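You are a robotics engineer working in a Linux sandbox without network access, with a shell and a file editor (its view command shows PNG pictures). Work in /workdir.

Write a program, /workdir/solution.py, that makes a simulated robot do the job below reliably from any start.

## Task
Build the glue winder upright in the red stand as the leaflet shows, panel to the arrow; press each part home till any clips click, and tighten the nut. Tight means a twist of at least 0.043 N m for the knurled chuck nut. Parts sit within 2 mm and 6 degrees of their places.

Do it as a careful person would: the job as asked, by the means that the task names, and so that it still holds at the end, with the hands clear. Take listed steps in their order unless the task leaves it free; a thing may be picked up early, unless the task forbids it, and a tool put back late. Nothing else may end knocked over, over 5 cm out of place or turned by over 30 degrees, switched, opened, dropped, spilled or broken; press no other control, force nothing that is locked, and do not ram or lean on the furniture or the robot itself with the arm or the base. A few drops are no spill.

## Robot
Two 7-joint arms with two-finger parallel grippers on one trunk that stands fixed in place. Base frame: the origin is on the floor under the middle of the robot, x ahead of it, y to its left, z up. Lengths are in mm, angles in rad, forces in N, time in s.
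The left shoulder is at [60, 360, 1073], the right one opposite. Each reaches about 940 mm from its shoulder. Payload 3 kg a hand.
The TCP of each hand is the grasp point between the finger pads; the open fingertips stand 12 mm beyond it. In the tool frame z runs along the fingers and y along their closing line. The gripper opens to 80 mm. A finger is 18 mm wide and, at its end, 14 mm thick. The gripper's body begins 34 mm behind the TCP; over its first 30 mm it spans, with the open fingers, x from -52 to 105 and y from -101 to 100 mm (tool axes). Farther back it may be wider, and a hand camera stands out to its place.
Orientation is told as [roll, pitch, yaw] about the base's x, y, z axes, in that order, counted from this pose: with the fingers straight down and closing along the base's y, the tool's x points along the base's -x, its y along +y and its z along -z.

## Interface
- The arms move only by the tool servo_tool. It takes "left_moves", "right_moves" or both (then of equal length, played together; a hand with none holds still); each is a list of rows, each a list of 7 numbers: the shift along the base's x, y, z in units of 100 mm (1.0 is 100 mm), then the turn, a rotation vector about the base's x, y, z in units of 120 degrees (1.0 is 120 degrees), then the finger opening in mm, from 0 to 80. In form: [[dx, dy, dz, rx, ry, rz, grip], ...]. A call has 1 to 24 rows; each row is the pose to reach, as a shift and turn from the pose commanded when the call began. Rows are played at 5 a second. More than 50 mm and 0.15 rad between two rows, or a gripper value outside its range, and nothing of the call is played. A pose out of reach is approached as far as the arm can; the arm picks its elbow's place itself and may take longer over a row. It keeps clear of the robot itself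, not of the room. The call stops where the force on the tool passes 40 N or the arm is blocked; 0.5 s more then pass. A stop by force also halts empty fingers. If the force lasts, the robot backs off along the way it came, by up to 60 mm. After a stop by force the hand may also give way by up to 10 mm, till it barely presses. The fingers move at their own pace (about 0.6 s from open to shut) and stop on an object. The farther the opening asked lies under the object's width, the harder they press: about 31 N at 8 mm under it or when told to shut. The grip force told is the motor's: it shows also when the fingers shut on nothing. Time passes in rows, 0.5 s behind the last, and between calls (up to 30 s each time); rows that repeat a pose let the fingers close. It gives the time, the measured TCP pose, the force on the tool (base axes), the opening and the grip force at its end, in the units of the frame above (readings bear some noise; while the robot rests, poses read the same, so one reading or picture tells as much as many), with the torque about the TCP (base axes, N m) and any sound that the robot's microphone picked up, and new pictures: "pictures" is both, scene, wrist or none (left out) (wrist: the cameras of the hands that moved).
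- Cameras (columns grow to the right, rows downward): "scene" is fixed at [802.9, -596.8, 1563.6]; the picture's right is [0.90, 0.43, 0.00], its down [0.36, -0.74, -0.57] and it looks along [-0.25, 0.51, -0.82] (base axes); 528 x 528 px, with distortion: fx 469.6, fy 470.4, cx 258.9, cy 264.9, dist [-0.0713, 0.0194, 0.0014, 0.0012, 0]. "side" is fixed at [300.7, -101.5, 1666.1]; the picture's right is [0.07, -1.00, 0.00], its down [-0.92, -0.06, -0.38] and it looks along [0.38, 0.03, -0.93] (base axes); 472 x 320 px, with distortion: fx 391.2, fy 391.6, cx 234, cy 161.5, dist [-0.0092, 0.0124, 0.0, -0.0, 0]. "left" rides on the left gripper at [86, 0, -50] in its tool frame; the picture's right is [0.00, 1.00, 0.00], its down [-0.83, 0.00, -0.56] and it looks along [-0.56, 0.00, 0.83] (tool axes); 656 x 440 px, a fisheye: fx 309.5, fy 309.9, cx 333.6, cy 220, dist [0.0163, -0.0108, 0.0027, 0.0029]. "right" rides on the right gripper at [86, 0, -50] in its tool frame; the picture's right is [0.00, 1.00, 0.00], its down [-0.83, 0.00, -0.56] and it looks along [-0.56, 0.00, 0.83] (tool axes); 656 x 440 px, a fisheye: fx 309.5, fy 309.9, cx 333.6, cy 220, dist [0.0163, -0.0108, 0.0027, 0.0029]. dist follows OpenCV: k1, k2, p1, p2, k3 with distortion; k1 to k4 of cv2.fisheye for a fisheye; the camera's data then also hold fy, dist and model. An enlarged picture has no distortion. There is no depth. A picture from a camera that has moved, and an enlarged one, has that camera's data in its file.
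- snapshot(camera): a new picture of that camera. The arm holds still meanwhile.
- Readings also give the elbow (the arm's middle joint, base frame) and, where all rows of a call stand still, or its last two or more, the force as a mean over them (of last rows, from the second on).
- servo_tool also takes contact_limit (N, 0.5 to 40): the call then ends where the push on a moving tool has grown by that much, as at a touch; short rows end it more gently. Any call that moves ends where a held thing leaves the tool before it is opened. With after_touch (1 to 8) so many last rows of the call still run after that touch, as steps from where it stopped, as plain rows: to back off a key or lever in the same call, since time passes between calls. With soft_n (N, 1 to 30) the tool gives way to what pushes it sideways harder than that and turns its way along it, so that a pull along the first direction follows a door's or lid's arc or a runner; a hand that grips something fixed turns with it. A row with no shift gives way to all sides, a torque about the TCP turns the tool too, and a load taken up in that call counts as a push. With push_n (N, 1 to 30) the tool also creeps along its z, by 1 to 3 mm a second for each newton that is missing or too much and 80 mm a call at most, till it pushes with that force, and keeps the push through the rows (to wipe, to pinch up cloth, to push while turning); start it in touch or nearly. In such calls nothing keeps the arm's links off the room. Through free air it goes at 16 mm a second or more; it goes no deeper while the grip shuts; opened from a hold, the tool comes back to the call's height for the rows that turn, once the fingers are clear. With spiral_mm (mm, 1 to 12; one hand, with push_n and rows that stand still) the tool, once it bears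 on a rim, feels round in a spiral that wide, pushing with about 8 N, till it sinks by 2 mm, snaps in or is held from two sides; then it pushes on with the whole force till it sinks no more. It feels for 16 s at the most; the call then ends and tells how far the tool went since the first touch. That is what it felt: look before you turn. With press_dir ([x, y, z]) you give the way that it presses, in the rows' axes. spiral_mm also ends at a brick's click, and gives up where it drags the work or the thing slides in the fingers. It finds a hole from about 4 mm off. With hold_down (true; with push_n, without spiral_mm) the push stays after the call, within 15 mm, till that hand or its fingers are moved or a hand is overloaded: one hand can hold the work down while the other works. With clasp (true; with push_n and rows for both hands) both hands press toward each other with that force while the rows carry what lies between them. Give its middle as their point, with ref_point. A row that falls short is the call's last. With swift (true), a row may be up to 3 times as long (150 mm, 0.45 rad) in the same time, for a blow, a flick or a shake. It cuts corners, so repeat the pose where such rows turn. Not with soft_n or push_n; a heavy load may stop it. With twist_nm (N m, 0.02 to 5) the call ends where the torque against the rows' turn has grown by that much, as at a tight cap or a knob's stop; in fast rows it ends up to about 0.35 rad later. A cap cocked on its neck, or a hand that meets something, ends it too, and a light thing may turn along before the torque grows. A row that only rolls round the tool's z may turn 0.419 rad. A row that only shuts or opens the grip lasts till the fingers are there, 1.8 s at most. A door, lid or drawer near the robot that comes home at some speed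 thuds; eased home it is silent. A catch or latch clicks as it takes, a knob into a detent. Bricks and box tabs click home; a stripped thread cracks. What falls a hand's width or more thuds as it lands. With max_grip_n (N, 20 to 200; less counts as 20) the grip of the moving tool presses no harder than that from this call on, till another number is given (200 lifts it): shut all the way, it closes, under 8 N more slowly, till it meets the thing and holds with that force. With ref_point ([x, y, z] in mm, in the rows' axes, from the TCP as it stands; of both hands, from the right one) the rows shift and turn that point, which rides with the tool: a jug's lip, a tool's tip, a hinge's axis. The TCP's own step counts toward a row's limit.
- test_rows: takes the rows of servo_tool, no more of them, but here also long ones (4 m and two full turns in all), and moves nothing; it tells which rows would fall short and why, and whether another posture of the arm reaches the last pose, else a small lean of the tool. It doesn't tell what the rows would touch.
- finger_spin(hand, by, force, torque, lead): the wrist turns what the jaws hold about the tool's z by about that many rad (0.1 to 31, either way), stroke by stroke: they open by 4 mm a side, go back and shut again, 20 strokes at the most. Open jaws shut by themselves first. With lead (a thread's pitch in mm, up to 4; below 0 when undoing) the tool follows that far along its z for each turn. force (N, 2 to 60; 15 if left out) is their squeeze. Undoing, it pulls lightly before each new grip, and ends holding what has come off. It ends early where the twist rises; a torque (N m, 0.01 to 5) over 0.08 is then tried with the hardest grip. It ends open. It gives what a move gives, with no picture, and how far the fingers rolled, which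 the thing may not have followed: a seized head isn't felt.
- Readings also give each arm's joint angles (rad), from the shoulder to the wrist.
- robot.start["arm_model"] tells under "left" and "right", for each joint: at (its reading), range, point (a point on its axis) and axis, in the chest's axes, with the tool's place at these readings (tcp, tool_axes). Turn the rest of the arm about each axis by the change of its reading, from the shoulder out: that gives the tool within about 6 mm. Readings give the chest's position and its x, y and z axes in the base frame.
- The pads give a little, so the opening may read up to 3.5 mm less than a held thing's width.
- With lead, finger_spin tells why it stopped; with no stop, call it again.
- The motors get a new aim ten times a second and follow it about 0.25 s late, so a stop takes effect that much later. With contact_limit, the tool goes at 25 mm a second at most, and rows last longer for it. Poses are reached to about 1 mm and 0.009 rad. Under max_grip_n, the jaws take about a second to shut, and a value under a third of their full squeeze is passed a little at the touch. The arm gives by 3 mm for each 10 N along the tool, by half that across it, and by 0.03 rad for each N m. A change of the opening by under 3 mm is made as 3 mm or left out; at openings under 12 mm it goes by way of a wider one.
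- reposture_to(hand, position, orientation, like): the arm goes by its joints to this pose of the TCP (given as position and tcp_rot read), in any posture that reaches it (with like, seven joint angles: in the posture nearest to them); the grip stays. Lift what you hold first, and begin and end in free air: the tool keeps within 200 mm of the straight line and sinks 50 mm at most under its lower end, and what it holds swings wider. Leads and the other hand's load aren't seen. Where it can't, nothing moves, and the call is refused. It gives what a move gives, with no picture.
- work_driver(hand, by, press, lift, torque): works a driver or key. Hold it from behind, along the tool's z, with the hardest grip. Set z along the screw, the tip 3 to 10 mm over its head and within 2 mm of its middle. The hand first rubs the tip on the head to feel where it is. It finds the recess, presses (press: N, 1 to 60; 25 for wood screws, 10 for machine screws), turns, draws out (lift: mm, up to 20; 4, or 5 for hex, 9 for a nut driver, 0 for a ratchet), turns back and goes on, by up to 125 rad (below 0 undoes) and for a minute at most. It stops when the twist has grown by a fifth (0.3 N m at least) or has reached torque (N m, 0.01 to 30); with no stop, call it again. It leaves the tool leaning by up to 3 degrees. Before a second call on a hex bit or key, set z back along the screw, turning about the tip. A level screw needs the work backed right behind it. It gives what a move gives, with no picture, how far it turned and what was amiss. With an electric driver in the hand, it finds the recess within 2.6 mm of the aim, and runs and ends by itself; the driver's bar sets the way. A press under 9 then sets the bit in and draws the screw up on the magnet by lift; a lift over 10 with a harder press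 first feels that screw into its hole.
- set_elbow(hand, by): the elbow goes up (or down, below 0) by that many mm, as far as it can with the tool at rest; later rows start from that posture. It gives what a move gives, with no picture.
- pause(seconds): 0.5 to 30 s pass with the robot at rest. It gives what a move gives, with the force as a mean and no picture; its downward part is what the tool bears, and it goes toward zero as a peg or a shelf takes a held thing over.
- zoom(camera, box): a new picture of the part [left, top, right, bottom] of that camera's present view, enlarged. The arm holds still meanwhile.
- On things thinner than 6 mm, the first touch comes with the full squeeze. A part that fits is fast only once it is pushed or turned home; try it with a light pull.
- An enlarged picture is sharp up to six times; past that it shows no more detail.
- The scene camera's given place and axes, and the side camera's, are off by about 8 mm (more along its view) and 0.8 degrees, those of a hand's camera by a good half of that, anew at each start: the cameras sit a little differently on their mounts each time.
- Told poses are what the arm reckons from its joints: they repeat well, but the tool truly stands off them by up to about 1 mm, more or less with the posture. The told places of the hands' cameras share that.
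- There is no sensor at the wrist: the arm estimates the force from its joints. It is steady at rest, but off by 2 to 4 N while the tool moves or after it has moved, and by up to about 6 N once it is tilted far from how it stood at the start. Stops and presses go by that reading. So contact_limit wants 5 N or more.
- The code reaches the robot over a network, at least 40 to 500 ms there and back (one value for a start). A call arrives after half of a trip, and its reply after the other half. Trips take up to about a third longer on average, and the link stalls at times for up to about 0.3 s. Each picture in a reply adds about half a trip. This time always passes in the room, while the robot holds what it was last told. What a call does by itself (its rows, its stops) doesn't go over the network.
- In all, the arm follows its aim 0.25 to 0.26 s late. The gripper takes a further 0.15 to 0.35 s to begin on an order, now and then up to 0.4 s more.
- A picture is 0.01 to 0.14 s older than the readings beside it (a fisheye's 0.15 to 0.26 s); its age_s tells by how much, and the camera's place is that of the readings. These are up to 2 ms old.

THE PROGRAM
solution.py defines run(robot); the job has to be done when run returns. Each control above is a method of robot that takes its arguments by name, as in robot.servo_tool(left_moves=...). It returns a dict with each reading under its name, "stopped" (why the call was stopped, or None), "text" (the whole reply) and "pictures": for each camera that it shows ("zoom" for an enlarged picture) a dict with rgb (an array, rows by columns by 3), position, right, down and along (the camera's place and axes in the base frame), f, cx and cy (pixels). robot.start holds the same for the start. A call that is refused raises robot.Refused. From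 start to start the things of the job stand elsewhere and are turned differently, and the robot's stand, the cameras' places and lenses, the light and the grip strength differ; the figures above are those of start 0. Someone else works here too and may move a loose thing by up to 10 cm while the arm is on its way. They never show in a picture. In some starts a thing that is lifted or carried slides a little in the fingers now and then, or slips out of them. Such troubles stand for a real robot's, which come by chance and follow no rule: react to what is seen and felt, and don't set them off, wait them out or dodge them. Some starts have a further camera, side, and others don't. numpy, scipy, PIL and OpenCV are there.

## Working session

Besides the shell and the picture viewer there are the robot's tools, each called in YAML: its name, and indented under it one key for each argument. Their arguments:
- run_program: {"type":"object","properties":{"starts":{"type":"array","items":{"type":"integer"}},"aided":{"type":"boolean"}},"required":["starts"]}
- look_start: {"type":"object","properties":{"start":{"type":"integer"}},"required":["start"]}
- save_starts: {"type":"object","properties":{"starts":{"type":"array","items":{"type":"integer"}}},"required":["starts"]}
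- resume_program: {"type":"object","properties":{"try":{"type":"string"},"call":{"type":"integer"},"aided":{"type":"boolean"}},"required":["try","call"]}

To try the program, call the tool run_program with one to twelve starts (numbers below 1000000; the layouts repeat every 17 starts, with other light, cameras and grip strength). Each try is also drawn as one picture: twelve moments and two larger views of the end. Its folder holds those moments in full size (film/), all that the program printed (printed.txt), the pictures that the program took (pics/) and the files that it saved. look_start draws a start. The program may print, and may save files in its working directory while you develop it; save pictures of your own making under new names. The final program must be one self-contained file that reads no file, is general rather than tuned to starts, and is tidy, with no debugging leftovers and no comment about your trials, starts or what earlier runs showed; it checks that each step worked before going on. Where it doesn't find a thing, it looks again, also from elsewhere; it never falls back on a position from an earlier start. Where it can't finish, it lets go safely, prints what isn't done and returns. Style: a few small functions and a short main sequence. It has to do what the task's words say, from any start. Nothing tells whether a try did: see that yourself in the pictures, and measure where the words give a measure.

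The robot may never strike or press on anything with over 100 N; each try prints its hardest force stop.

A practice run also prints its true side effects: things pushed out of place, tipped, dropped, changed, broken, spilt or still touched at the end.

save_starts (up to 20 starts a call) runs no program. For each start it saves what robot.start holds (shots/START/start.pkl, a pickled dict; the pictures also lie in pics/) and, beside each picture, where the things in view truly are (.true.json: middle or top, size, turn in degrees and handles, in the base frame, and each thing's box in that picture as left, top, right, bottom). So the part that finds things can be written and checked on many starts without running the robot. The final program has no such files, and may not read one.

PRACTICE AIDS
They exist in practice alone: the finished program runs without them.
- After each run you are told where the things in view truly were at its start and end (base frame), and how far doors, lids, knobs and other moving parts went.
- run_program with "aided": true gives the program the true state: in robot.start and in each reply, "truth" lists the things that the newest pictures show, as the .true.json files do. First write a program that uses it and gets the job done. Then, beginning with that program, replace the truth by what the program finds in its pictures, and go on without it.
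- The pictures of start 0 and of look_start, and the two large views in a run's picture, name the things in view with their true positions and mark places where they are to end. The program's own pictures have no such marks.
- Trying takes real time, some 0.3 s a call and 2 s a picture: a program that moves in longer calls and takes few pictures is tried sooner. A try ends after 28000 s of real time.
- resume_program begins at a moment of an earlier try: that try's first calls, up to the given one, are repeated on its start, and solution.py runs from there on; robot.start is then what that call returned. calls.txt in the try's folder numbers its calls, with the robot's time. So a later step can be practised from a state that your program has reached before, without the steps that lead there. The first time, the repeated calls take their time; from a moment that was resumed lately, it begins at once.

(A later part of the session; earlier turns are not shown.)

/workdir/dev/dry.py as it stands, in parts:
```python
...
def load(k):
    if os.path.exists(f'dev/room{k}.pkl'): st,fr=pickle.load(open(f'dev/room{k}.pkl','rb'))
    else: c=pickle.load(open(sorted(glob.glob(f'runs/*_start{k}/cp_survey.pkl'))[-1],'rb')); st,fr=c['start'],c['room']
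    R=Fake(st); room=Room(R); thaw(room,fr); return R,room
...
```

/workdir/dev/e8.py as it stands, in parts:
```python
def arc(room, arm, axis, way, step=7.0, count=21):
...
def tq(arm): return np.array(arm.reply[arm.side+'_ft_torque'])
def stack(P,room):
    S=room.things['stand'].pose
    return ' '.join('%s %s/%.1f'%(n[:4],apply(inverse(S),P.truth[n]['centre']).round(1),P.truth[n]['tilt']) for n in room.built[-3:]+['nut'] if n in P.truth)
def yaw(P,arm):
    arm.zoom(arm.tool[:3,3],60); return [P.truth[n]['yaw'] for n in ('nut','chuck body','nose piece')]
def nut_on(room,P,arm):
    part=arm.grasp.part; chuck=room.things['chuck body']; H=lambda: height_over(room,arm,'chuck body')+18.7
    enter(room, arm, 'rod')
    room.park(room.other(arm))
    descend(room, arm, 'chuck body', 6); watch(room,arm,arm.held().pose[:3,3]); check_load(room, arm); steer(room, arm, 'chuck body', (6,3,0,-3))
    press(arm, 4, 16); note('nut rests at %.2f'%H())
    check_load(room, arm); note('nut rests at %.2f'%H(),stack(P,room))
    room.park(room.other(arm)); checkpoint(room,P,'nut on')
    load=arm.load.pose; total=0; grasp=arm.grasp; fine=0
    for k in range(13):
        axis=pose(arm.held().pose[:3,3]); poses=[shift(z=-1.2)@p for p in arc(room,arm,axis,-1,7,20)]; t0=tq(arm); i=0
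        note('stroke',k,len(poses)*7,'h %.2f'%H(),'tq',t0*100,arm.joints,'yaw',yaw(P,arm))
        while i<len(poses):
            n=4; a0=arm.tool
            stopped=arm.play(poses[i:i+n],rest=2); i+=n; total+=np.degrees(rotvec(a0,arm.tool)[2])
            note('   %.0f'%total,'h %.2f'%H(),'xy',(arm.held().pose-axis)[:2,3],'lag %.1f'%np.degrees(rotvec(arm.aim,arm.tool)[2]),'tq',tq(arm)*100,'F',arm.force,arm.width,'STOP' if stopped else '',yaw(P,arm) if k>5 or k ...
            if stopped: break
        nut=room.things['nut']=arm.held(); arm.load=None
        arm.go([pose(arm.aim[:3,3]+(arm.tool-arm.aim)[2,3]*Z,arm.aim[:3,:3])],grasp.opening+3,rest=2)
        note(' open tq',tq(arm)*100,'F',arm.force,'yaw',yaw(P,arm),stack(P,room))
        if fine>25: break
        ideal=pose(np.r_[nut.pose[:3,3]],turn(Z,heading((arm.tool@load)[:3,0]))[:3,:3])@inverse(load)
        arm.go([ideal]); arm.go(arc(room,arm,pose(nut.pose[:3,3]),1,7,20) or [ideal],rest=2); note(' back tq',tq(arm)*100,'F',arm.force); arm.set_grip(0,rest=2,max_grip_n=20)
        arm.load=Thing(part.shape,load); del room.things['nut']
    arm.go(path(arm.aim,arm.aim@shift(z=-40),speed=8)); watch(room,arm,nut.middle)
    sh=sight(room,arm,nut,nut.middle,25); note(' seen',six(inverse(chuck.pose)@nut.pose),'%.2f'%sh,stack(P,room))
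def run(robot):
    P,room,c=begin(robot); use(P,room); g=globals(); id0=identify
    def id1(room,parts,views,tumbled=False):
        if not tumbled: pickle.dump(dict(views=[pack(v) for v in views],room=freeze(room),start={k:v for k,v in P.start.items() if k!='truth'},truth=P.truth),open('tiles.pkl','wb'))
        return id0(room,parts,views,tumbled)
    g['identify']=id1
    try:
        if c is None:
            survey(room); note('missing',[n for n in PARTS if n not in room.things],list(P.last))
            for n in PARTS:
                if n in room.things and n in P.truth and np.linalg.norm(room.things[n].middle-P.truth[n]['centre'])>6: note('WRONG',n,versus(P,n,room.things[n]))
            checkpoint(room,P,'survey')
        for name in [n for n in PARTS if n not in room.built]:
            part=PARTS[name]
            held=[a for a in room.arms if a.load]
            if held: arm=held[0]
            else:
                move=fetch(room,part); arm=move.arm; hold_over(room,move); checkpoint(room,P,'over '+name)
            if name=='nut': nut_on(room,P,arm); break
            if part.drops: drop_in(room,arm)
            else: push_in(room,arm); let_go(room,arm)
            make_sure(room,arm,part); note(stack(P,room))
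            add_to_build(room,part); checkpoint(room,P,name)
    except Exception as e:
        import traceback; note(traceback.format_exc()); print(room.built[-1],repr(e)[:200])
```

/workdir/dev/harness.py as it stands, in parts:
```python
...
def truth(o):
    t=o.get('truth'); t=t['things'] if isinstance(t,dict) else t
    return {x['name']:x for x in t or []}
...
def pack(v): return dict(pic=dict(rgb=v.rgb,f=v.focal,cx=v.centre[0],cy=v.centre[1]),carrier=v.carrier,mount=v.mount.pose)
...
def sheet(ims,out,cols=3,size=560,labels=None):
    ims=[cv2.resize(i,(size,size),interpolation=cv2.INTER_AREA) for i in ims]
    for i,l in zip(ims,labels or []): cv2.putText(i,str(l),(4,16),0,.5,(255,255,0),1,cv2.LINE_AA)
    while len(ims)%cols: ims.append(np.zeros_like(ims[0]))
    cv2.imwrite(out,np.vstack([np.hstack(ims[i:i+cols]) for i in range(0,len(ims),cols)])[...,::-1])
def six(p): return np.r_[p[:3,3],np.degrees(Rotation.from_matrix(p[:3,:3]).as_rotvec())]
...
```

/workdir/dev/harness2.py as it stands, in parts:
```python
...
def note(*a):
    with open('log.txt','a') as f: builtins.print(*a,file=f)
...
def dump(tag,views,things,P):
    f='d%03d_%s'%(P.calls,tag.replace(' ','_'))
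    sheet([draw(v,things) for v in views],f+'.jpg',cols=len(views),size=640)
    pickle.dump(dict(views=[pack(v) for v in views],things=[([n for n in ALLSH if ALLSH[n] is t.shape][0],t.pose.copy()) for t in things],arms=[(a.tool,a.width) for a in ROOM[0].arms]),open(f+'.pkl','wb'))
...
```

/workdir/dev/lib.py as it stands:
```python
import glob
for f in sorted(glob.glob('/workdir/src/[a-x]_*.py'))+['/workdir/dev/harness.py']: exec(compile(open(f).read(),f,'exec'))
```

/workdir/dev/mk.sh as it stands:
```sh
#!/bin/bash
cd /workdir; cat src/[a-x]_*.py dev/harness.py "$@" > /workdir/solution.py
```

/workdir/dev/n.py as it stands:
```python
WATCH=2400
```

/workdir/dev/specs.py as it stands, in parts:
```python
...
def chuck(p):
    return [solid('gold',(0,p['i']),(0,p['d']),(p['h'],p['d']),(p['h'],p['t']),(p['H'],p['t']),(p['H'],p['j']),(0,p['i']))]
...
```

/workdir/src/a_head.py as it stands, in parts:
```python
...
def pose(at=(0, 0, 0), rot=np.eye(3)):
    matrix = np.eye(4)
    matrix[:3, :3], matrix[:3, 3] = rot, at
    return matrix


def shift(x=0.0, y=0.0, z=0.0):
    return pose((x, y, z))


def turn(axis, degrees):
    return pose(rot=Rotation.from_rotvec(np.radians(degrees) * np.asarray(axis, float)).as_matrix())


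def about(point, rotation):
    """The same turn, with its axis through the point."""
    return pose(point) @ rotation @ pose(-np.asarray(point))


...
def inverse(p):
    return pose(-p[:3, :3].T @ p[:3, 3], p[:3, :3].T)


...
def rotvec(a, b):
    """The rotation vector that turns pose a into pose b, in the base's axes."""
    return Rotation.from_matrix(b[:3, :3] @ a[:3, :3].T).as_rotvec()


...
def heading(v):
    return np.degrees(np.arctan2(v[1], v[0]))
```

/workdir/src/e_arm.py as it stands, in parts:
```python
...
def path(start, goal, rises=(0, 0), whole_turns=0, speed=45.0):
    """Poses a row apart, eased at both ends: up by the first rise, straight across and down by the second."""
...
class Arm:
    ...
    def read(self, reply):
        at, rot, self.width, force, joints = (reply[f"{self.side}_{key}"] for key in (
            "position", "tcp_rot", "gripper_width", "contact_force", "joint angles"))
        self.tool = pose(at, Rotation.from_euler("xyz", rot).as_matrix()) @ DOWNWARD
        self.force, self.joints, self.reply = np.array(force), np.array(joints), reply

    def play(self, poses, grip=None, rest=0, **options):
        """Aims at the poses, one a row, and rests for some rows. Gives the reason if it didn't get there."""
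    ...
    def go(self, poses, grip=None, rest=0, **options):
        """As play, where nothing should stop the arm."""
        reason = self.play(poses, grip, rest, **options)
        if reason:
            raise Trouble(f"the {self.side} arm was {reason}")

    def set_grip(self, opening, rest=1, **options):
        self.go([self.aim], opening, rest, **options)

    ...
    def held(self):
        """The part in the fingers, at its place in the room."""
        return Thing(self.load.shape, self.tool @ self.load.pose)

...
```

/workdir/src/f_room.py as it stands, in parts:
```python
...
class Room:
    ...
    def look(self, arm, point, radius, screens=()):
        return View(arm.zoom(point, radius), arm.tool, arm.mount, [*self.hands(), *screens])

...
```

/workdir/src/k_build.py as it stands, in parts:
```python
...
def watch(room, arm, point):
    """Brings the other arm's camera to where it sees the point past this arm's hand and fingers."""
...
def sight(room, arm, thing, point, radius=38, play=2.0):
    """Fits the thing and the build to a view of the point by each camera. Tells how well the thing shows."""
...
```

```bash
cd /workdir; grep -A300 "^nut rests" runs/034_start35/log.txt | grep -v -E "home_in|checkpoint|measure| sight|press gone" | cut -c1-170
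```

```text
nut rests at 13.76
nut rests at 13.47 chuc [  1.6  -0.3 127.4]/1.0 coll [  1.6  -0.3 134.4]/3.0 rod [  3.7   3.1 174.4]/5.0 nut [  1.6  -0.3 139.4]/1.0
stroke 0 84 h 13.47 tq [  1. -22.  -5.] [-0.36  0.82  0.83  1.73  0.09  1.11  1.13] yaw [-143.0, -124.0, -45.0]
   -28 h 13.16 xy [-0.12  0.17] lag -0.0 tq [-5. 18. -5.] F [1.5 0.7 3. ] 15.0  [-171.0, -128.0, -45.0]
   -56 h 13.27 xy [-0.3   0.43] lag -0.1 tq [-24.   2.  13.] F [-0.2  0.8  5.3] 15.0  [161.0, -131.0, -45.0]
   -84 h 13.16 xy [0.21 0.12] lag -0.2 tq [ 0.  0. 10.] F [0.5 0.4 2.8] 15.0  [133.0, -131.0, -46.0]
 open tq [-3. 21.  0.] F [1.5 0.4 0.2] yaw [135.0, -130.0, -46.0] chuc [  0.9  -1.  127.4]/0.0 coll [  0.9  -1.  134.4]/2.0 rod [  2.3   1.7 175.4]/4.0 nut [  0.9  -1.  1
 back tq [ 23.   3. -14.] F [ 2.  -0.7  3.6]
stroke 1 140 h 13.99 tq [ 31.   1. -26.] [-0.01  1.07  0.77  1.13 -0.35  1.83  0.53] yaw [135.0, -130.0, -46.0]
   -112 h 13.71 xy [0.04 0.28] lag -0.3 tq [  9.  11. -28.] F [ 1.5 -1.7  6.2] 15.4  
   -140 h 13.19 xy [0.25 0.1 ] lag -0.2 tq [  6.   2. -24.] F [-1.2  0.1  4.1] 15.2  
   -169 h 13.07 xy [-0.08  0.51] lag -0.5 tq [-10.  10. -12.] F [0.6 1.1 5.7] 15.0  
   -196 h 12.80 xy [0.74 0.78] lag -0.3 tq [-9.  1.  3.] F [-0.1 -0.2  5.3] 14.6  
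   -224 h 13.10 xy [-0.03  0.81] lag 0.1 tq [-11.  11.  16.] F [0.5 0.9 2.8] 14.6  
 open tq [-8.  7.  7.] F [-0.2  1.2  1.5] yaw [-15.0, -130.0, -46.0] chuc [  0.9  -1.  127.4]/0.0 coll [  0.9  -1.  134.4]/3.0 rod [  1.6  -4.7 175.4]/5.0 nut [  0.9  -1.
 back tq [ 12. -19.  -9.] F [ 0.  -1.1  2.6]
stroke 2 140 h 13.58 tq [ 25. -19. -32.] [ 0.01  1.06  0.74  1.12 -0.33  1.82  0.52] yaw [-10.0, -125.0, -45.0]
   -252 h 13.58 xy [-0.08 -0.43] lag -0.3 tq [ -7.  14. -13.] F [ 2.  -0.5  6.3] 14.6  
   -280 h 13.38 xy [ 0.31 -0.08] lag -0.4 tq [-13.  14. -14.] F [0.5 0.1 5.2] 14.4  
   -308 h 13.59 xy [-0.03  0.6 ] lag -0.2 tq [  1.  -4. -10.] F [ 0.9 -0.6  4.6] 14.4  
   -336 h 13.29 xy [0.23 0.28] lag -0.1 tq [-8. 23.  4.] F [ 1.7 -0.8  6.5] 14.4  
   -364 h 13.29 xy [ 0.25 -0.23] lag -0.2 tq [-7. -9.  4.] F [-0.3  0.3  5.3] 14.4  
 open tq [-12.  11.  -4.] F [0.4 0.9 0.8] yaw [-149.0, -128.0, -45.0] chuc [  0.1  -0.3 127.4]/0.0 coll [  0.1  -0.3 134.4]/2.0 rod [  0.2   2.4 175.4]/5.0 nut [  0.1  -0
 back tq [ 29.   6. -31.] F [ 0.8 -1.   2.5]
stroke 3 140 h 13.89 tq [ 27.   6. -30.] [ 0.01  1.06  0.75  1.12 -0.34  1.82  0.53] yaw [-148.0, -126.0, -45.0]
   -392 h 13.51 xy [ 0.47 -0.32] lag -0.4 tq [-19.   7. -12.] F [ 1.7 -1.1  5.2] 14.6  
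   -420 h 13.59 xy [ 0.39 -0.34] lag -0.3 tq [-10.   2. -20.] F [0.3 0.  5.4] 14.6  
   -448 h 13.20 xy [0.33 0.11] lag -0.4 tq [ -7.  17. -11.] F [ 0.3 -0.4  3.6] 14.6  
   -476 h 13.47 xy [0.46 0.36] lag -0.3 tq [-16.  17.  -2.] F [0.4 0.9 5.4] 14.6  
   -504 h 13.30 xy [-0.29  0.27] lag -0.4 tq [-2. 28.  8.] F [ 1.9 -0.2  5.7] 14.6  
 open tq [-5.  3. 11.] F [1.  0.3 0.9] yaw [74.0, -128.0, -45.0] chuc [  0.1  -0.3 127.4]/0.0 coll [  0.1  -0.3 134.4]/2.0 rod [  0.2   2.4 175.4]/4.0 nut [  0.1  -0.3 13
 back tq [ 21. -14. -21.] F [ 0.5 -1.4  2.5]
stroke 4 140 h 13.70 tq [ 18. -13. -20.] [ 0.01  1.07  0.76  1.11 -0.34  1.83  0.53] yaw [78.0, -125.0, -45.0]
   -532 h 13.71 xy [-0.11 -0.08] lag -0.3 tq [ -5.  10. -27.] F [ 0.1 -1.6  6.3] 14.4  
   -560 h 14.00 xy [-0.1   0.16] lag -0.3 tq [-28.   0.  -5.] F [ 0.2 -1.4  6.2] 14.4  
   -589 h 14.00 xy [-0.06  0.37] lag -0.5 tq [-26.   3.  -6.] F [-0.1 -0.6  5.8] 14.4  
   -616 h 13.70 xy [0.35 0.71] lag -0.4 tq [ -9.   6. -13.] F [ 0.1 -0.3  4.1] 14.4  
   -644 h 13.39 xy [0.55 0.35] lag -0.1 tq [-18.   9.  15.] F [-0.6  0.4  4.2] 14.4  
 open tq [-13. -19. -14.] F [-1.1  0.8 -0.4] yaw [-61.0, -126.0, -45.0] chuc [  0.1  -0.3 127.4]/1.0 coll [ -0.6  -1.  134.4]/3.0 rod [ -2.    3.1 175.4]/5.0 nut [ -0.6  
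 back tq [ 15.  -9. -35.] F [ 0.3 -1.5  2.5]
stroke 5 140 h 14.22 tq [ 18. -15. -39.] [ 0.02  1.07  0.74  1.09 -0.33  1.84  0.52] yaw [-55.0, -121.0, -44.0]
   -672 h 14.01 xy [ 0.04 -0.55] lag -0.2 tq [-15.   1.   1.] F [-0.5 -0.7  5.1] 14.4  
   -701 h 14.12 xy [-0.08 -0.42] lag -0.6 tq [-15.  13. -17.] F [ 0.6 -0.6  6.3] 14.4  
   -729 h 13.91 xy [ 0.67 -0.15] lag -0.4 tq [-24.  27.   2.] F [ 1.3 -0.7  4.6] 14.4  
   -756 h 13.63 xy [0.58 0.47] lag -0.2 tq [-23.  20. -10.] F [0.1 1.  5.7] 14.4  
   -785 h 13.71 xy [ 0.24 -0.5 ] lag -0.3 tq [-17.  11.  11.] F [ 0.2 -0.4  3.6] 14.4  
 open tq [-9. -6.  5.] F [0.1 0.1 0.4] yaw [164.0, -126.0, -45.0] chuc [  0.1  -0.3 127.4]/0.0 coll [ -0.6  -1.  134.4]/0.0 rod [ -1.3  -0.4 175.4]/1.0 nut [  0.1  -0.3 1
 back tq [  2.  -7. -17.] F [ 0.3 -0.5  3.3]
stroke 6 140 h 14.34 tq [  2.  -9. -19.] [ 0.02  1.08  0.75  1.07 -0.34  1.84  0.53] yaw [168.0, -123.0, -44.0]
   -813 h 14.53 xy [-0.26  1.3 ] lag -0.1 tq [ -1.  -8. -28.] F [-0.4 -1.8  7. ] 14.4  [140.0, -126.0, -45.0]
   -841 h 14.62 xy [0.17 0.35] lag -0.1 tq [-10.   4. -15.] F [ 0.3 -0.8  5.4] 14.4  [112.0, -126.0, -45.0]
   -869 h 14.34 xy [0.44 1.06] lag -0.2 tq [-22.  10.  -3.] F [0.7 0.8 5.4] 14.4  [84.0, -126.0, -44.0]
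   -897 h 14.42 xy [1.11 1.32] lag -0.3 tq [-23.   7.  -1.] F [0.  0.  5.5] 14.4  [56.0, -127.0, -45.0]
   -924 h 14.14 xy [1.32 0.35] lag 0.0 tq [-3. 13. -2.] F [-0.2  0.1  4.1] 14.4  [28.0, -128.0, -45.0]
 open tq [-3.  0.  4.] F [-0.3  0.4  0.5] yaw [30.0, -126.0, -45.0] chuc [  0.1  -0.3 127.4]/0.0 coll [  0.1  -0.3 134.4]/3.0 rod [  0.9   3.1 174.4]/5.0 nut [  0.1  -0.3
 back tq [  7.  -4. -15.] F [ 0.5 -0.3  1.9]
stroke 7 140 h 15.06 tq [  9.  -2. -18.] [ 0.04  1.08  0.72  1.05 -0.33  1.85  0.52] yaw [32.0, -124.0, -44.0]
   -953 h 14.76 xy [0.49 0.29] lag -0.0 tq [-14. -13. -30.] F [ 0.1 -1.   7.4] 14.2  [4.0, -128.0, -45.0]
   -981 h 15.04 xy [0.24 0.5 ] lag -0.4 tq [ -9. -11. -36.] F [-0.7 -1.5  5.4] 14.4  [-24.0, -129.0, -44.0]
   -1009 h 14.56 xy [-0.09  0.57] lag -0.4 tq [-15.  27.   0.] F [1.8 0.1 5.5] 14.2  [-52.0, -130.0, -44.0]
   -1037 h 14.26 xy [1.05 1.01] lag -0.4 tq [ -4.  10. -12.] F [-0.1  0.3  4.3] 14.2  [-80.0, -130.0, -45.0]
   -1065 h 14.05 xy [0.94 0.81] lag -0.4 tq [-8. 22. 10.] F [0.6 0.3 3.7] 14.2  [-108.0, -131.0, -45.0]
 open tq [-11.  10.  18.] F [0.7 0.4 0.5] yaw [-105.0, -128.0, -45.0] chuc [  0.9  -1.  127.4]/0.0 coll [  0.9  -1.  134.4]/3.0 rod [  1.6   2.4 174.4]/5.0 nut [  0.9  -1
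 back tq [ 14.   3. -34.] F [-0.2 -1.6  2.5]
stroke 8 140 h 14.88 tq [ 15.  -7. -24.] [ 0.05  1.1   0.73  1.03 -0.34  1.86  0.52] yaw [-102.0, -124.0, -44.0]
   -1093 h 14.86 xy [ 0.61 -0.11] lag -0.1 tq [ 10.   5. -34.] F [ 0.5 -2.4  6.2] 14.2  [-130.0, -132.0, -45.0]
   -1121 h 13.66 xy [0.23 0.26] lag 0.0 tq [-28. -16. -12.] F [0.  1.3 3.2] 1.9 STOP [-136.0, -127.0, -45.0]
 open tq [-29. -12. -16.] F [0.1 1.2 3. ] yaw [-136.0, -127.0, -45.0] chuc [-14.7  -2.4 128.4]/9.0 coll [-15.4  -1.7 135.4]/12.0 rod [-24.6  -3.9 174.4]/14.0 nut [-16.1  
 back tq [33. 10.  0.] F [ 0.5 -0.7  0.8]
stroke 9 140 h 14.17 tq [32. 14. 11.] [ 0.11  0.88  0.79  1.5  -1.05  1.67 -0.5 ] yaw [-143.0, -133.0, -46.0]
   -1143 h 12.06 xy [-0.62 -0.76] lag 0.0 tq [46. 26. 12.] F [ 0.5 -0.8  2.9] 0.0 STOP [-132.0, -121.0, -45.0]
 open tq [45. 27.  8.] F [ 0.9 -0.9  3. ] yaw [-130.0, -120.0, -45.0] chuc [  1.5  -8.8 128.4]/5.0 coll [  1.6  -8.8 135.4]/8.0 rod [  2.3 -16.7 174.3]/11.0 nut [  0.8  -
 back tq [-4.  3. 12.] F [-0.3  0.7 -0.6]
stroke 10 140 h 11.65 tq [-3.  4. 11.] [-0.4   0.64  0.81  2.08 -2.11  0.21 -1.5 ] yaw [-135.0, -137.0, 134.0]
   -1171 h 10.86 xy [ 0.21 -0.64] lag -0.0 tq [ 6. 22. 10.] F [ 1.7  0.6 -0.7] 0.0  [-135.0, -137.0, 134.0]
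   -1200 h 10.25 xy [-0.24 -0.01] lag -0.2 tq [10. 21. 21.] F [0.3 0.1 1.7] 0.0  [-135.0, -137.0, 134.0]
   -1227 h 10.75 xy [-0.16 -0.3 ] lag 0.1 tq [10.  0. 16.] F [ 0.2 -0.2  0.7] 0.0  [-135.0, -137.0, 134.0]
   -1255 h 10.54 xy [-0.18 -0.41] lag -0.1 tq [40. 23. -4.] F [ 1.6 -0.9  1.9] 0.0  [-135.0, -137.0, 134.0]
   -1283 h 10.65 xy [-0.47  0.09] lag 0.0 tq [48.  9. 12.] F [ 0.2 -1.8  2.3] 0.0  [-135.0, -137.0, 134.0]
 open tq [46.  9. 12.] F [ 0.1 -1.7  2.3] yaw [-135.0, -137.0, 134.0] chuc [123.2  -0.1  16.4]/102.0 coll [130.2  -0.1  14.4]/99.0 rod [171.2   1.3   9.4]/97.0 nut [133.1
 back tq [13. 10.  0.] F [ 0.1 -0.6  2. ]
stroke 11 140 h 10.64 tq [11.  8. -1.] [-0.41  0.65  0.81  2.08 -2.12  0.21 -1.5 ] yaw [-135.0, -137.0, 134.0]
   -1311 h 9.45 xy [ 0.27 -0.51] lag 0.2 tq [ 5. 39.  9.] F [1.4 0.  0.8] 0.0  [-135.0, -137.0, 134.0]
   -1339 h 9.42 xy [-0.27 -0.94] lag 0.2 tq [15. 23. 14.] F [ 1.3 -0.3  0.6] 0.0  [-135.0, -137.0, 134.0]
   -1367 h 9.23 xy [-0.37 -0.84] lag 0.0 tq [28. 28. 17.] F [ 0.1 -0.5  2.8] 0.0  [-135.0, -137.0, 134.0]
   -1395 h 9.54 xy [-0.2 -0.8] lag 0.1 tq [31. 22.  9.] F [-0.1 -1.6  1.3] 0.0  [-135.0, -137.0, 134.0]
   -1424 h 9.13 xy [-0.87 -0.63] lag -0.2 tq [37.  7. 13.] F [-0.6 -1.5  2.3] 0.0  [-135.0, -137.0, 134.0]
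 open tq [37.  7.  9.] F [-0.7 -1.5  2.3] yaw [-135.0, -137.0, 134.0] chuc [123.2  -0.1  16.4]/102.0 coll [130.2  -0.1  14.4]/99.0 rod [171.2   1.3   9.4]/97.0 nut [133.1
 back tq [-11.   3.  -6.] F [0.3 0.6 0.9]
stroke 12 140 h 9.33 tq [-11.   3.  -6.] [-0.41  0.65  0.82  2.08 -2.13  0.22 -1.48] yaw [-135.0, -137.0, 134.0]
   -1451 h 7.54 xy [-0.17 -0.21] lag -0.1 tq [ 9. 20. 11.] F [1.6 0.1 1.3] 0.0  [-135.0, -137.0, 134.0]
   -1480 h 7.62 xy [0.18 0.21] lag -0.3 tq [ 6.  0. 25.] F [-0.9  0.6  2. ] 0.0  [-135.0, -137.0, 134.0]
   -1507 h 7.34 xy [ 0.04 -0.85] lag -0.0 tq [23. 17. 24.] F [-0.6 -1.4  1.9] 0.0  [-135.0, -137.0, 134.0]
   -1535 h 8.01 xy [-0.29 -0.56] lag 0.2 tq [ 25.  19. -10.] F [ 0.7 -1.1  1.8] 0.0  [-135.0, -137.0, 134.0]
   -1563 h 7.63 xy [-0.32 -0.36] lag 0.1 tq [55. 13. -3.] F [-0.2 -1.1  3.2] 0.0  [-135.0, -137.0, 134.0]
 open tq [56. 12. -4.] F [-0.2 -1.1  3.3] yaw [-135.0, -137.0, 134.0] chuc [123.2  -0.1  16.4]/102.0 coll [130.2  -0.1  14.4]/99.0 rod [171.2   1.3   9.4]/97.0 nut [133.1
 back tq [-15.   8.   1.] F [-0.1  0.2  2. ]
 seen [ -0.29   8.79   7.38  13.91   0.87 176.19] 0.10 chuc [122.7  -0.2  16.5]/102.0 coll [129.8  -0.2  14.5]/99.0 rod [170.8   1.1   9.5]/97.0 nut [132.6  -0.2  14.5]/1
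```

```bash
cd /workdir; grep -E "^ open|#" runs/034_start35/log.txt | sed -E 's/tq \[[^]]*\] F \[[^]]*\]//' | cut -c1-260
```

```text
   # 580 servo_tool heard: snap
 open  yaw [135.0, -130.0, -46.0] chuc [  0.9  -1.  127.4]/0.0 coll [  0.9  -1.  134.4]/2.0 rod [  2.3   1.7 175.4]/4.0 nut [  0.9  -1.  139.4]/0.0
 open  yaw [-15.0, -130.0, -46.0] chuc [  0.9  -1.  127.4]/0.0 coll [  0.9  -1.  134.4]/3.0 rod [  1.6  -4.7 175.4]/5.0 nut [  0.9  -1.  138.4]/0.0
 open  yaw [-149.0, -128.0, -45.0] chuc [  0.1  -0.3 127.4]/0.0 coll [  0.1  -0.3 134.4]/2.0 rod [  0.2   2.4 175.4]/5.0 nut [  0.1  -0.3 138.4]/0.0
 open  yaw [74.0, -128.0, -45.0] chuc [  0.1  -0.3 127.4]/0.0 coll [  0.1  -0.3 134.4]/2.0 rod [  0.2   2.4 175.4]/4.0 nut [  0.1  -0.3 138.4]/0.0
 open  yaw [-61.0, -126.0, -45.0] chuc [  0.1  -0.3 127.4]/1.0 coll [ -0.6  -1.  134.4]/3.0 rod [ -2.    3.1 175.4]/5.0 nut [ -0.6   0.4 137.4]/1.0
 open  yaw [164.0, -126.0, -45.0] chuc [  0.1  -0.3 127.4]/0.0 coll [ -0.6  -1.  134.4]/0.0 rod [ -1.3  -0.4 175.4]/1.0 nut [  0.1  -0.3 137.4]/0.0
 open  yaw [30.0, -126.0, -45.0] chuc [  0.1  -0.3 127.4]/0.0 coll [  0.1  -0.3 134.4]/3.0 rod [  0.9   3.1 174.4]/5.0 nut [  0.1  -0.3 137.4]/0.0
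 open  yaw [-105.0, -128.0, -45.0] chuc [  0.9  -1.  127.4]/0.0 coll [  0.9  -1.  134.4]/3.0 rod [  1.6   2.4 174.4]/5.0 nut [  0.9  -1.  137.4]/0.0
   # 792 servo_tool stopped in row 6 (right hand): the held thing left the tool; the commanded pose is now the measured one
 open  yaw [-136.0, -127.0, -45.0] chuc [-14.7  -2.4 128.4]/9.0 coll [-15.4  -1.7 135.4]/12.0 rod [-24.6  -3.9 174.4]/14.0 nut [-16.1  -2.4 137.4]/9.0
   # 800 servo_tool stopped in row 4 (right hand): the held thing left the tool; the commanded pose is now the measured one
 open  yaw [-130.0, -120.0, -45.0] chuc [  1.5  -8.8 128.4]/5.0 coll [  1.6  -8.8 135.4]/8.0 rod [  2.3 -16.7 174.3]/11.0 nut [  0.8  -9.5 137.4]/5.0
 open  yaw [-135.0, -137.0, 134.0] chuc [123.2  -0.1  16.4]/102.0 coll [130.2  -0.1  14.4]/99.0 rod [171.2   1.3   9.4]/97.0 nut [133.1  -0.1  14.4]/102.0
 open  yaw [-135.0, -137.0, 134.0] chuc [123.2  -0.1  16.4]/102.0 coll [130.2  -0.1  14.4]/99.0 rod [171.2   1.3   9.4]/97.0 nut [133.1  -0.1  14.4]/102.0
 open  yaw [-135.0, -137.0, 134.0] chuc [123.2  -0.1  16.4]/102.0 coll [130.2  -0.1  14.4]/99.0 rod [171.2   1.3   9.4]/97.0 nut [133.1  -0.1  14.4]/102.0
```

```bash
cd /workdir; python3 - <<'E'
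s=open('dev/e8.py').read()
a=s.index("    load=arm.load.pose; total=0"); b=s.index("def run(")
s=s[:a]+'''    grasp=arm.grasp; nut=room.things['nut']=arm.held(); at=nut.pose[:3,3].copy(); load=arm.load.pose
    tool0=pose(at,turn(Z,heading(nut.pose[:3,0]))[:3,:3])@inverse(load); axis=pose(at)
    hi=7*len(arc(room,arm,axis,1,7,20)); lo=-7*len(arc(room,arm,axis,-1,7,20)); mid=(hi+lo)/2; note('arc',lo,hi)
    hi=min(hi,mid+60); lo=max(lo,mid-60); total=0; now=0; rec=[]
    def T(a,dz): return shift(z=dz-0.75*total/360)@about(at,turn(Z,a))@tool0
    def swing(to,dz,rest=1,**k):
        nonlocal now
        r=arm.play([T(a,dz) for a in np.linspace(now,to,int(abs(to-now)/7.5)+2)[1:]],rest=rest,**k); now=to; return r
    def state(tag): note(tag,'%.0f'%total,'off',(arm.tool-T(now,0))[:3,3],'%.1f'%np.degrees(rotvec(T(now,0),arm.tool)[2]),'tz %.0f'%(100*tq(arm)@arm.tool[:3,2]),'F',arm.force,arm.width,arm.reply[arm.side+'_finger_force'])
    def regrip():
        arm.go([T(now,0)],grasp.opening+1,rest=1); swing(hi,0); state('  back'); arm.set_grip(0,rest=1,max_grip_n=20); state('  grip')
    arm.load=None
    while total<1000:
        regrip(); d=min(hi-lo,1000-total); total+=d; r=swing(hi-d,-1); state('long'); note('   ',yaw(P,arm),stack(P,room)[-64:])
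        if r: return
    for k in range(3):
        regrip()
        for i in range(11):
            d=10*(i>0); total+=d; r=swing(now-d,-1+0.75*max(total-1080,0)/360,rest=3); state('fine')
            v=room.look(arm,at+10*Z,16); y=[P.truth[n]['yaw'] for n in ('nut','chuck body','nose piece')]
            rec.append(dict(view=pack(v),total=total,yaw=y,width=arm.width,at=at,tool=arm.tool)); pickle.dump(rec,open('rec.pkl','wb'))
            c=np.array(P.truth['nut']['centre'])-at; note('      ',y,c)
            if r or np.hypot(*c[:2])>4.5: break
        if r: break
    arm.go([T(now,0)],grasp.opening+3,rest=3); note(yaw(P,arm),stack(P,room))
    arm.go(path(arm.aim,arm.aim@shift(z=-30),speed=8)); watch(room,arm,nut.middle); nut.pose=shift(z=-2.25)@nut.pose
    sh=sight(room,arm,nut,nut.middle,25); note(' seen',six(inverse(chuck.pose)@nut.pose),'%.2f'%sh,stack(P,room))
'''+s[b:]
open('dev/e8.py','w').write(s)
E
dev/mk.sh dev/harness2.py dev/n.py dev/e8.py
```

```text
(no output)
```

resume_program:
  try: "029_start35"
  call: 571
  aided: true

```text
start 35: the program ran to its end; ended at 1595 s after 245 calls; force stops 0; side effects: none; picture: runs/035_start35/film.png
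truly, at the start (base frame, mm): tail piece middle [670.0, 6.0, 747.0], turned 102.0 degrees; blue contact board middle [433.0, -62.0, 754.0], turned -45.0 degrees; round cell middle [594.0, 131.0, 757.0], turned 142.0 degrees; green control board middle [474.0, 78.0, 754.0], turned -45.0 degrees; drive motor middle [565.0, -134.0, 751.0], turned -22.0 degrees; gearbox middle [478.0, -109.0, 761.0], turned -44.0 degrees; ball bearing middle [586.0, -212.0, 755.0], turned -46.0 degrees; collet middle [491.0, -149.0, 746.0], turned -90.0 degrees; winding rod middle [726.0, -77.0, 792.0], turned -46.0 degrees; cell sleeve middle [600.0, 55.0, 755.0], turned 46.0 degrees; motor mount middle [419.0, -134.0, 747.0], turned 114.0 degrees; tool housing middle [687.0, -137.0, 758.0], turned -136.0 degrees; nose piece middle [635.0, -262.0, 756.0], turned -46.0 degrees; chuck body middle [515.0, -135.0, 746.0], turned -129.0 degrees; knurled chuck nut middle [528.0, -251.0, 748.0], turned -159.0 degrees; leaflet middle [787.0, 145.0, 873.0], turned -48.0 degrees
truly, at the end (base frame, mm): collet middle [594.0, -64.0, 875.0], turned -83.0 degrees; winding rod middle [595.0, -61.0, 915.0], turned -56.0 degrees; tool housing middle [594.0, -64.0, 807.0], turned -46.0 degrees; nose piece middle [594.0, -64.0, 853.0], turned -46.0 degrees; chuck body middle [594.0, -64.0, 868.0], turned -128.0 degrees; knurled chuck nut middle [594.0, -63.0, 877.0], turned 16.0 degrees; grey parts board middle [681.0, -169.0, 754.0], turned -46.0 degrees; grey parts board middle [477.0, 32.0, 746.0], turned -45.0 degrees; leaflet middle [787.0, 145.0, 873.0], turned -48.0 degrees; new battery middle [856.0, -255.0, 756.0], turned -45.0 degrees; battery board middle [856.0, -255.0, 746.0],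 turned -45.0 degrees
truly, parts that move: door lever turns from 0 (shut) to 40 (open) degrees: -0 at the start, -0 to -0 on the way, -0 at the end; door turns from 0 (shut) to 100 (open) degrees: 0 at the start, 0 to 0 on the way, 0 at the end
```

```bash
cd /workdir; grep -A300 "^nut rests" runs/035_start35/log.txt | grep -v -E "home_in|checkpoint|measure| sight|press gone" | awk '{printf "%s%s", $0, (/^fine|^long/?"":"\n")}' | tr -s ' ' | cut -c1-220
```

```text
nut rests at 13.37
nut rests at 12.89 chuc [ 0.4 -0.2 129.5]/2.0 coll [ 1.1 -0.9 136.5]/3.0 rod [ -1.7 -3.9 176.5]/5.0 nut [ 0.4 -0.2 141.5]/2.0
arc -7 140
 back 0 off [ 1.17 0.94 -0.27] 0.1 tz 14 F [ 1. -1.3 1.9] 24.3 0.0
 grip 0 off [ 1.17 1.04 -0.17] 0.1 tz 14 F [ 1. -1.3 2. ] 15.0 17.2
long 120 off [1.46 0.59 0.08] -0.1 tz -11 F [-0.5 -0.8 1.1] 14.8 17.3 [-101.0, -132.0, -46.0] 6.5]/3.0 rod [ 1.9 5.3 176.5]/5.0 nut [ 1.1 1.9 141.5]/3.0
 back 120 off [1.27 0.14 0.08] -0.2 tz 5 F [ 2.2 -0.7 1.2] 23.9 0.0
 grip 120 off [1.27 0.24 0.28] -0.2 tz 6 F [ 2.2 -0.7 1.2] 15.6 18.1
long 240 off [ 1.26 -0.11 0.03] -0.3 tz -5 F [-0.3 0.1 3.2] 15.6 17.9 [141.0, -131.0, -45.0] 6.5]/3.0 rod [ 4. 4.6 176.5]/4.0 nut [ 1.8 2.6 140.5]/2.0
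 back 240 off [ 0.87 0.34 -0.07] -0.0 tz 12 F [ 0.6 -0.5 2.3] 23.6 0.0
 grip 240 off [0.87 0.34 0.13] -0.1 tz 14 F [ 0.7 -0.3 2.6] 14.6 17.8
long 360 off [ 0.96 0.19 -0.22] -0.1 tz -4 F [0.8 1.2 2.7] 14.6 18.4 [28.0, -131.0, -45.0] 6.5]/3.0 rod [ 4.7 3.9 176.5]/6.0 nut [ 1.1 1.9 140.5]/2.0
 back 360 off [1.37 0.84 0.58] -0.0 tz -0 F [ 1.2 -0.6 2.4] 24.5 0.1
 grip 360 off [0.97 0.64 0.68] -0.1 tz 7 F [ 1.8 -0.5 2.3] 15.4 20.8
long 480 off [ 0.86 -0.61 0.23] -0.4 tz -9 F [0.8 0.7 4. ] 15.4 20.3 [-90.0, -131.0, -45.0] 6.5]/4.0 rod [ 4.7 3.9 176.5]/6.0 nut [ 1.1 1.9 140.5]/2.0
 back 480 off [0.87 1.04 0.63] 0.2 tz 6 F [1.2 0.1 0.9] 24.3 0.0
 grip 480 off [1.07 0.84 0.83] 0.1 tz 5 F [-0.1 0.1 0.8] 15.2 21.0
long 600 off [ 0.86 -0.21 0.18] -0.3 tz -8 F [1.1 0.2 3.7] 15.0 20.2 [153.0, -131.0, -45.0] 6.5]/4.0 rod [ 4. 4.6 176.5]/7.0 nut [ 1.8 1.2 139.5]/2.0
 back 600 off [1.57 0.04 0.28] 0.1 tz 15 F [-0.5 -1. 2.8] 24.1 0.1
 grip 600 off [1.67 0.14 0.48] -0.0 tz 12 F [-0.4 -0.9 2.8] 14.6 17.8
long 720 off [ 1.56 -0.01 0.13] -0.1 tz -12 F [-0.1 -0.9 2.8] 14.6 18.0 [30.0, -132.0, -45.0] 6.5]/5.0 rod [ 5.4 6. 176.5]/7.0 nut [ 1.8 2.6 139.5]/2.0
 back 720 off [1.37 0.34 0.13] 0.0 tz 11 F [ 0.8 -0.3 2.1] 24.5 0.1
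 grip 720 off [1.47 0.44 0.33] -0.1 tz 13 F [ 0.7 -0.3 2.2] 15.6 20.8
long 840 off [0.76 0.49 0.18] -0.3 tz -5 F [-0.3 -0.5 4.1] 15.6 20.5 [-88.0, -131.0, -45.0] 6.5]/4.0 rod [ 4.7 3.9 176.5]/6.0 nut [ 0.4 2.6 139.5]/2.0
 back 840 off [1.27 0.74 0.38] 0.0 tz 17 F [-1.3 -0.6 2.2] 23.6 0.1
 grip 840 off [1.37 0.54 0.38] -0.1 tz 17 F [-1.4 -0.6 2.3] 15.0 17.4
long 960 off [0.96 0.19 0.23] -0.1 tz -3 F [-0.3 1.2 3.1] 14.4 19.5 [162.0, -132.0, -45.0] 6.5]/5.0 rod [ 5.4 6. 176.5]/8.0 nut [ 1.1 3.3 138.5]/3.0
 back 960 off [1.07 0.44 0.93] 0.1 tz 17 F [ 0.7 -0.2 2. ] 24.5 0.1
 grip 960 off [1.07 0.64 1.03] -0.0 tz 16 F [0.5 0. 2. ] 15.4 20.7
long 1000 off [1.17 0.58 0.62] -0.2 tz 20 F [ 0.6 -0.1 5.5] 15.4 20.2 [124.0, -132.0, -46.0] 6.5]/4.0 rod [ -0.3 4.6 176.5]/5.0 nut [ -1. 1.2 138.5]/2.0
 back 1000 off [1.07 0.74 0.82] 0.1 tz 12 F [-0.3 -1.1 2.8] 24.3 0.1
 grip 1000 off [1.07 0.64 0.82] -0.1 tz 10 F [-0.3 -1.1 2.7] 15.6 20.8
fine 1000 off [1.17 0.64 0.52] -0.1 tz 10 F [-0.2 -1.2 5.1] 15.6 20.3 [125.0, -130.0, -46.0] [-0.84 1.17 7.69]
fine 1010 off [ 1.34 -0.15 0.34] 0.0 tz -2 F [ 1.5 -1.2 5.7] 15.6 21.4 [115.0, -131.0, -46.0] [-0.84 0.17 7.69]
fine 1020 off [1.23 0.56 0.26] 0.1 tz -4 F [ 0.7 -1.5 4.2] 15.6 20.7 [105.0, -132.0, -46.0] [-0.84 1.17 7.69]
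fine 1030 off [1.04 0.17 0.18] 0.1 tz -0 F [ 1.3 -0.6 4.9] 15.6 21.1 [95.0, -132.0, -46.0] [-0.84 1.17 7.69]
fine 1040 off [1.27 0.28 0.3 ] 0.1 tz 5 F [-0.4 -1.4 5. ] 15.6 21.2 [86.0, -132.0, -45.0] [0.16 2.17 7.69]
fine 1050 off [ 1.61 -0.12 0.32] -0.0 tz 3 F [-0.4 -0.1 5.6] 15.6 20.7 [75.0, -132.0, -45.0] [0.16 1.17 7.69]
fine 1060 off [ 1.67 -0.33 0.14] -0.2 tz -4 F [ 0.2 -0.1 4.6] 15.6 19.9 [65.0, -131.0, -45.0] [1.16 1.17 7.69]
fine 1070 off [ 1.45 -0.45 0.06] 0.0 tz -2 F [ 0. -1.8 4.1] 15.6 21.3 [55.0, -131.0, -45.0] [1.16 1.17 7.69]
fine 1080 off [ 1.14 -0.39 0.38] 0.1 tz 7 F [0.8 0.4 3.6] 15.6 20.4 [46.0, -131.0, -45.0] [1.16 1.17 7.69]
fine 1090 off [ 0.84 -0.04 0.4 ] 0.0 tz -5 F [1.5 0.1 3.1] 15.6 20.6 [35.0, -132.0, -45.0] [1.16 2.17 7.69]
fine 1100 off [ 1.24 -0.21 0.33] 0.1 tz 7 F [ 0.3 -0.6 4.1] 15.6 21.0 [26.0, -135.0, -46.0] [2.16 1.17 7.69]
 back 1100 off [1.07 0.74 0.43] -0.2 tz 10 F [0.4 0. 2.1] 23.6 0.0
 grip 1100 off [0.97 0.84 0.43] -0.2 tz 9 F [0.5 0. 2.2] 15.6 17.0
fine 1100 off [1.07 0.84 0.03] -0.2 tz 8 F [0.7 0. 4.2] 15.6 17.1 [31.0, -130.0, -46.0] [-0.84 1.17 7.69]
fine 1110 off [0.84 0.45 0.05] -0.3 tz -10 F [ 0.9 -0.4 4.2] 15.6 17.1 [21.0, -136.0, -46.0] [-0.84 1.17 7.69]
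fine 1120 off [1.53 0.16 0.57] -0.0 tz -9 F [ 1.3 -1.1 3.2] 15.6 17.1 [11.0, -140.0, -46.0] [0.16 1.17 7.69]
fine 1130 off [0.44 0.87 0.49] -0.0 tz -12 F [ 0.9 -1.9 2.9] 15.6 17.6 [3.0, -141.0, -46.0] [-0.84 1.17 7.69]
fine 1140 off [0.57 0.78 0.41] -0.2 tz 14 F [ 0.8 -0.5 2.8] 14.4 18.2 [17.0, -128.0, -45.0] [-1.84 3.17 8.69]
fine 1150 off [0.81 0.88 0.43] 0.1 tz -3 F [-0.5 -0.3 1.8] 14.4 18.2 [7.0, -137.0, -46.0] [-0.84 4.17 7.69]
fine 1160 off [1.37 0.17 0.25] 0.1 tz -8 F [-0.1 -0.2 3.8] 14.4 18.0 [0.0, -144.0, -47.0] [0.16 3.17 7.69]
fine 1170 off [1.15 0.25 0.47] 0.2 tz -11 F [0. 0.9 1.8] 15.2 20.5 [0.0, -144.0, -47.0] [1.16 3.17 8.69]
fine 1180 off [0.64 0.61 0.59] 0.2 tz -14 F [0.6 0.4 1.4] 15.6 21.0 [3.0, -141.0, -46.0] [1.16 1.17 8.69]
fine 1190 off [ 0.84 -0.04 0.51] 0.1 tz 13 F [1.1 0.3 2. ] 14.4 18.1 [12.0, -132.0, -46.0] [1.16 3.17 8.69]
fine 1200 off [1.14 0.09 0.53] 0.1 tz -11 F [-0.2 -0.1 1.4] 14.4 18.3 [4.0, -141.0, -46.0] [2.16 3.17 8.69]
 back 1200 off [1.27 0.64 1.33] -0.2 tz 14 F [ 0.4 -0.8 3. ] 24.5 0.0
 grip 1200 off [1.37 0.74 1.23] -0.2 tz 12 F [ 0.6 -0.7 2.9] 14.4 20.7
fine 1200 off [1.47 0.74 0.93] -0.2 tz 16 F [ 0.6 -0.6 5.1] 14.4 20.6 [15.0, -130.0, -45.0] [-0.84 1.17 7.69]
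fine 1210 off [1.44 0.55 0.85] 0.0 tz 3 F [0.5 0.3 3.3] 14.4 20.7 [5.0, -139.0, -46.0] [-0.84 1.17 7.69]
fine 1220 off [1.33 0.76 0.98] 0.3 tz -21 F [ 1. -0.6 4.5] 14.6 20.8 [-3.0, -147.0, -47.0] [-0.84 2.17 7.69]
fine 1230 off [1.04 0.37 0.5 ] -0.0 tz -10 F [1.4 0.3 4.5] 15.4 21.7 [1.0, -143.0, -47.0] [-0.84 2.17 7.69]
fine 1240 off [ 1.47 -0.02 0.62] 0.0 tz 12 F [0.5 0.4 2.5] 14.8 19.4 [13.0, -132.0, -46.0] [-1.84 3.17 7.69]
fine 1250 off [1.41 0.38 0.44] 0.1 tz 4 F [ 1.1 -1.1 2.3] 14.4 18.6 [8.0, -137.0, -46.0] [-0.84 4.17 7.69]
fine 1260 off [1.57 0.07 0.46] 0.4 tz -3 F [-0.2 0.2 3.2] 14.4 18.5 [0.0, -144.0, -47.0] [0.16 3.17 7.69]
fine 1270 off [1.35 0.25 0.68] 0.1 tz -1 F [1.1 0.6 2.3] 15.2 20.0 [0.0, -144.0, -47.0] [1.16 3.17 8.69]
fine 1280 off [ 1.04 -0.19 0.5 ] 0.2 tz 9 F [1.5 0.6 1.7] 15.6 21.5 [3.0, -141.0, -46.0] [1.16 1.17 8.69]
fine 1290 off [ 1.24 -0.04 0.72] 0.1 tz -4 F [-0.4 -0.2 1. ] 14.6 17.6 [12.0, -133.0, -46.0] [2.16 3.17 8.69]
fine 1300 off [1.04 0.49 0.54] 0.3 tz -4 F [ 0.5 -0.1 3.2] 14.4 18.6 [3.0, -141.0, -46.0] [2.16 4.17 7.69]
[16.0, -128.0, -46.0] chuc [ 0.4 -1.6 129.5]/0.0 coll [ 0.4 -1.6 136.5]/3.0 rod [ -1. 1.1 176.5]/5.0 nut [ -0.3 -0.9 138.5]/0.0
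 seen [ -0.45 0.25 11.33 0.41 -0.22 -118.74] 0.64 chuc [ 1.1 -1.1 128.1]/0.0 coll [ 1.1 -1.1 135.1]/3.0 rod [ -0.3 1.6 175.1]/5.0 nut [ 0.4 -0.4 137.1]/0.0
```

```bash
cd /workdir; cat > /tmp/t3.py <<'E'
exec(open('/workdir/dev/lib.py').read())
R=pickle.load(open('runs/035_start35/rec.pkl','rb'))
print(R[0]['view']['pic']['rgb'].shape,R[0]['view']['pic']['f'])
idx=[1,4,7,10,12,13,14,15,16,17,18,19]
sheet([R[i]['view']['pic']['rgb'][::-1,::-1] for i in idx],'/tmp/a.jpg',cols=4,size=400,labels=[(R[i]['total'],R[i]['yaw'][0],R[i]['width']) for i in idx])
E
timeout 100 python3 /tmp/t3.py
```

```text
(656, 656, 3) 1737.6
```

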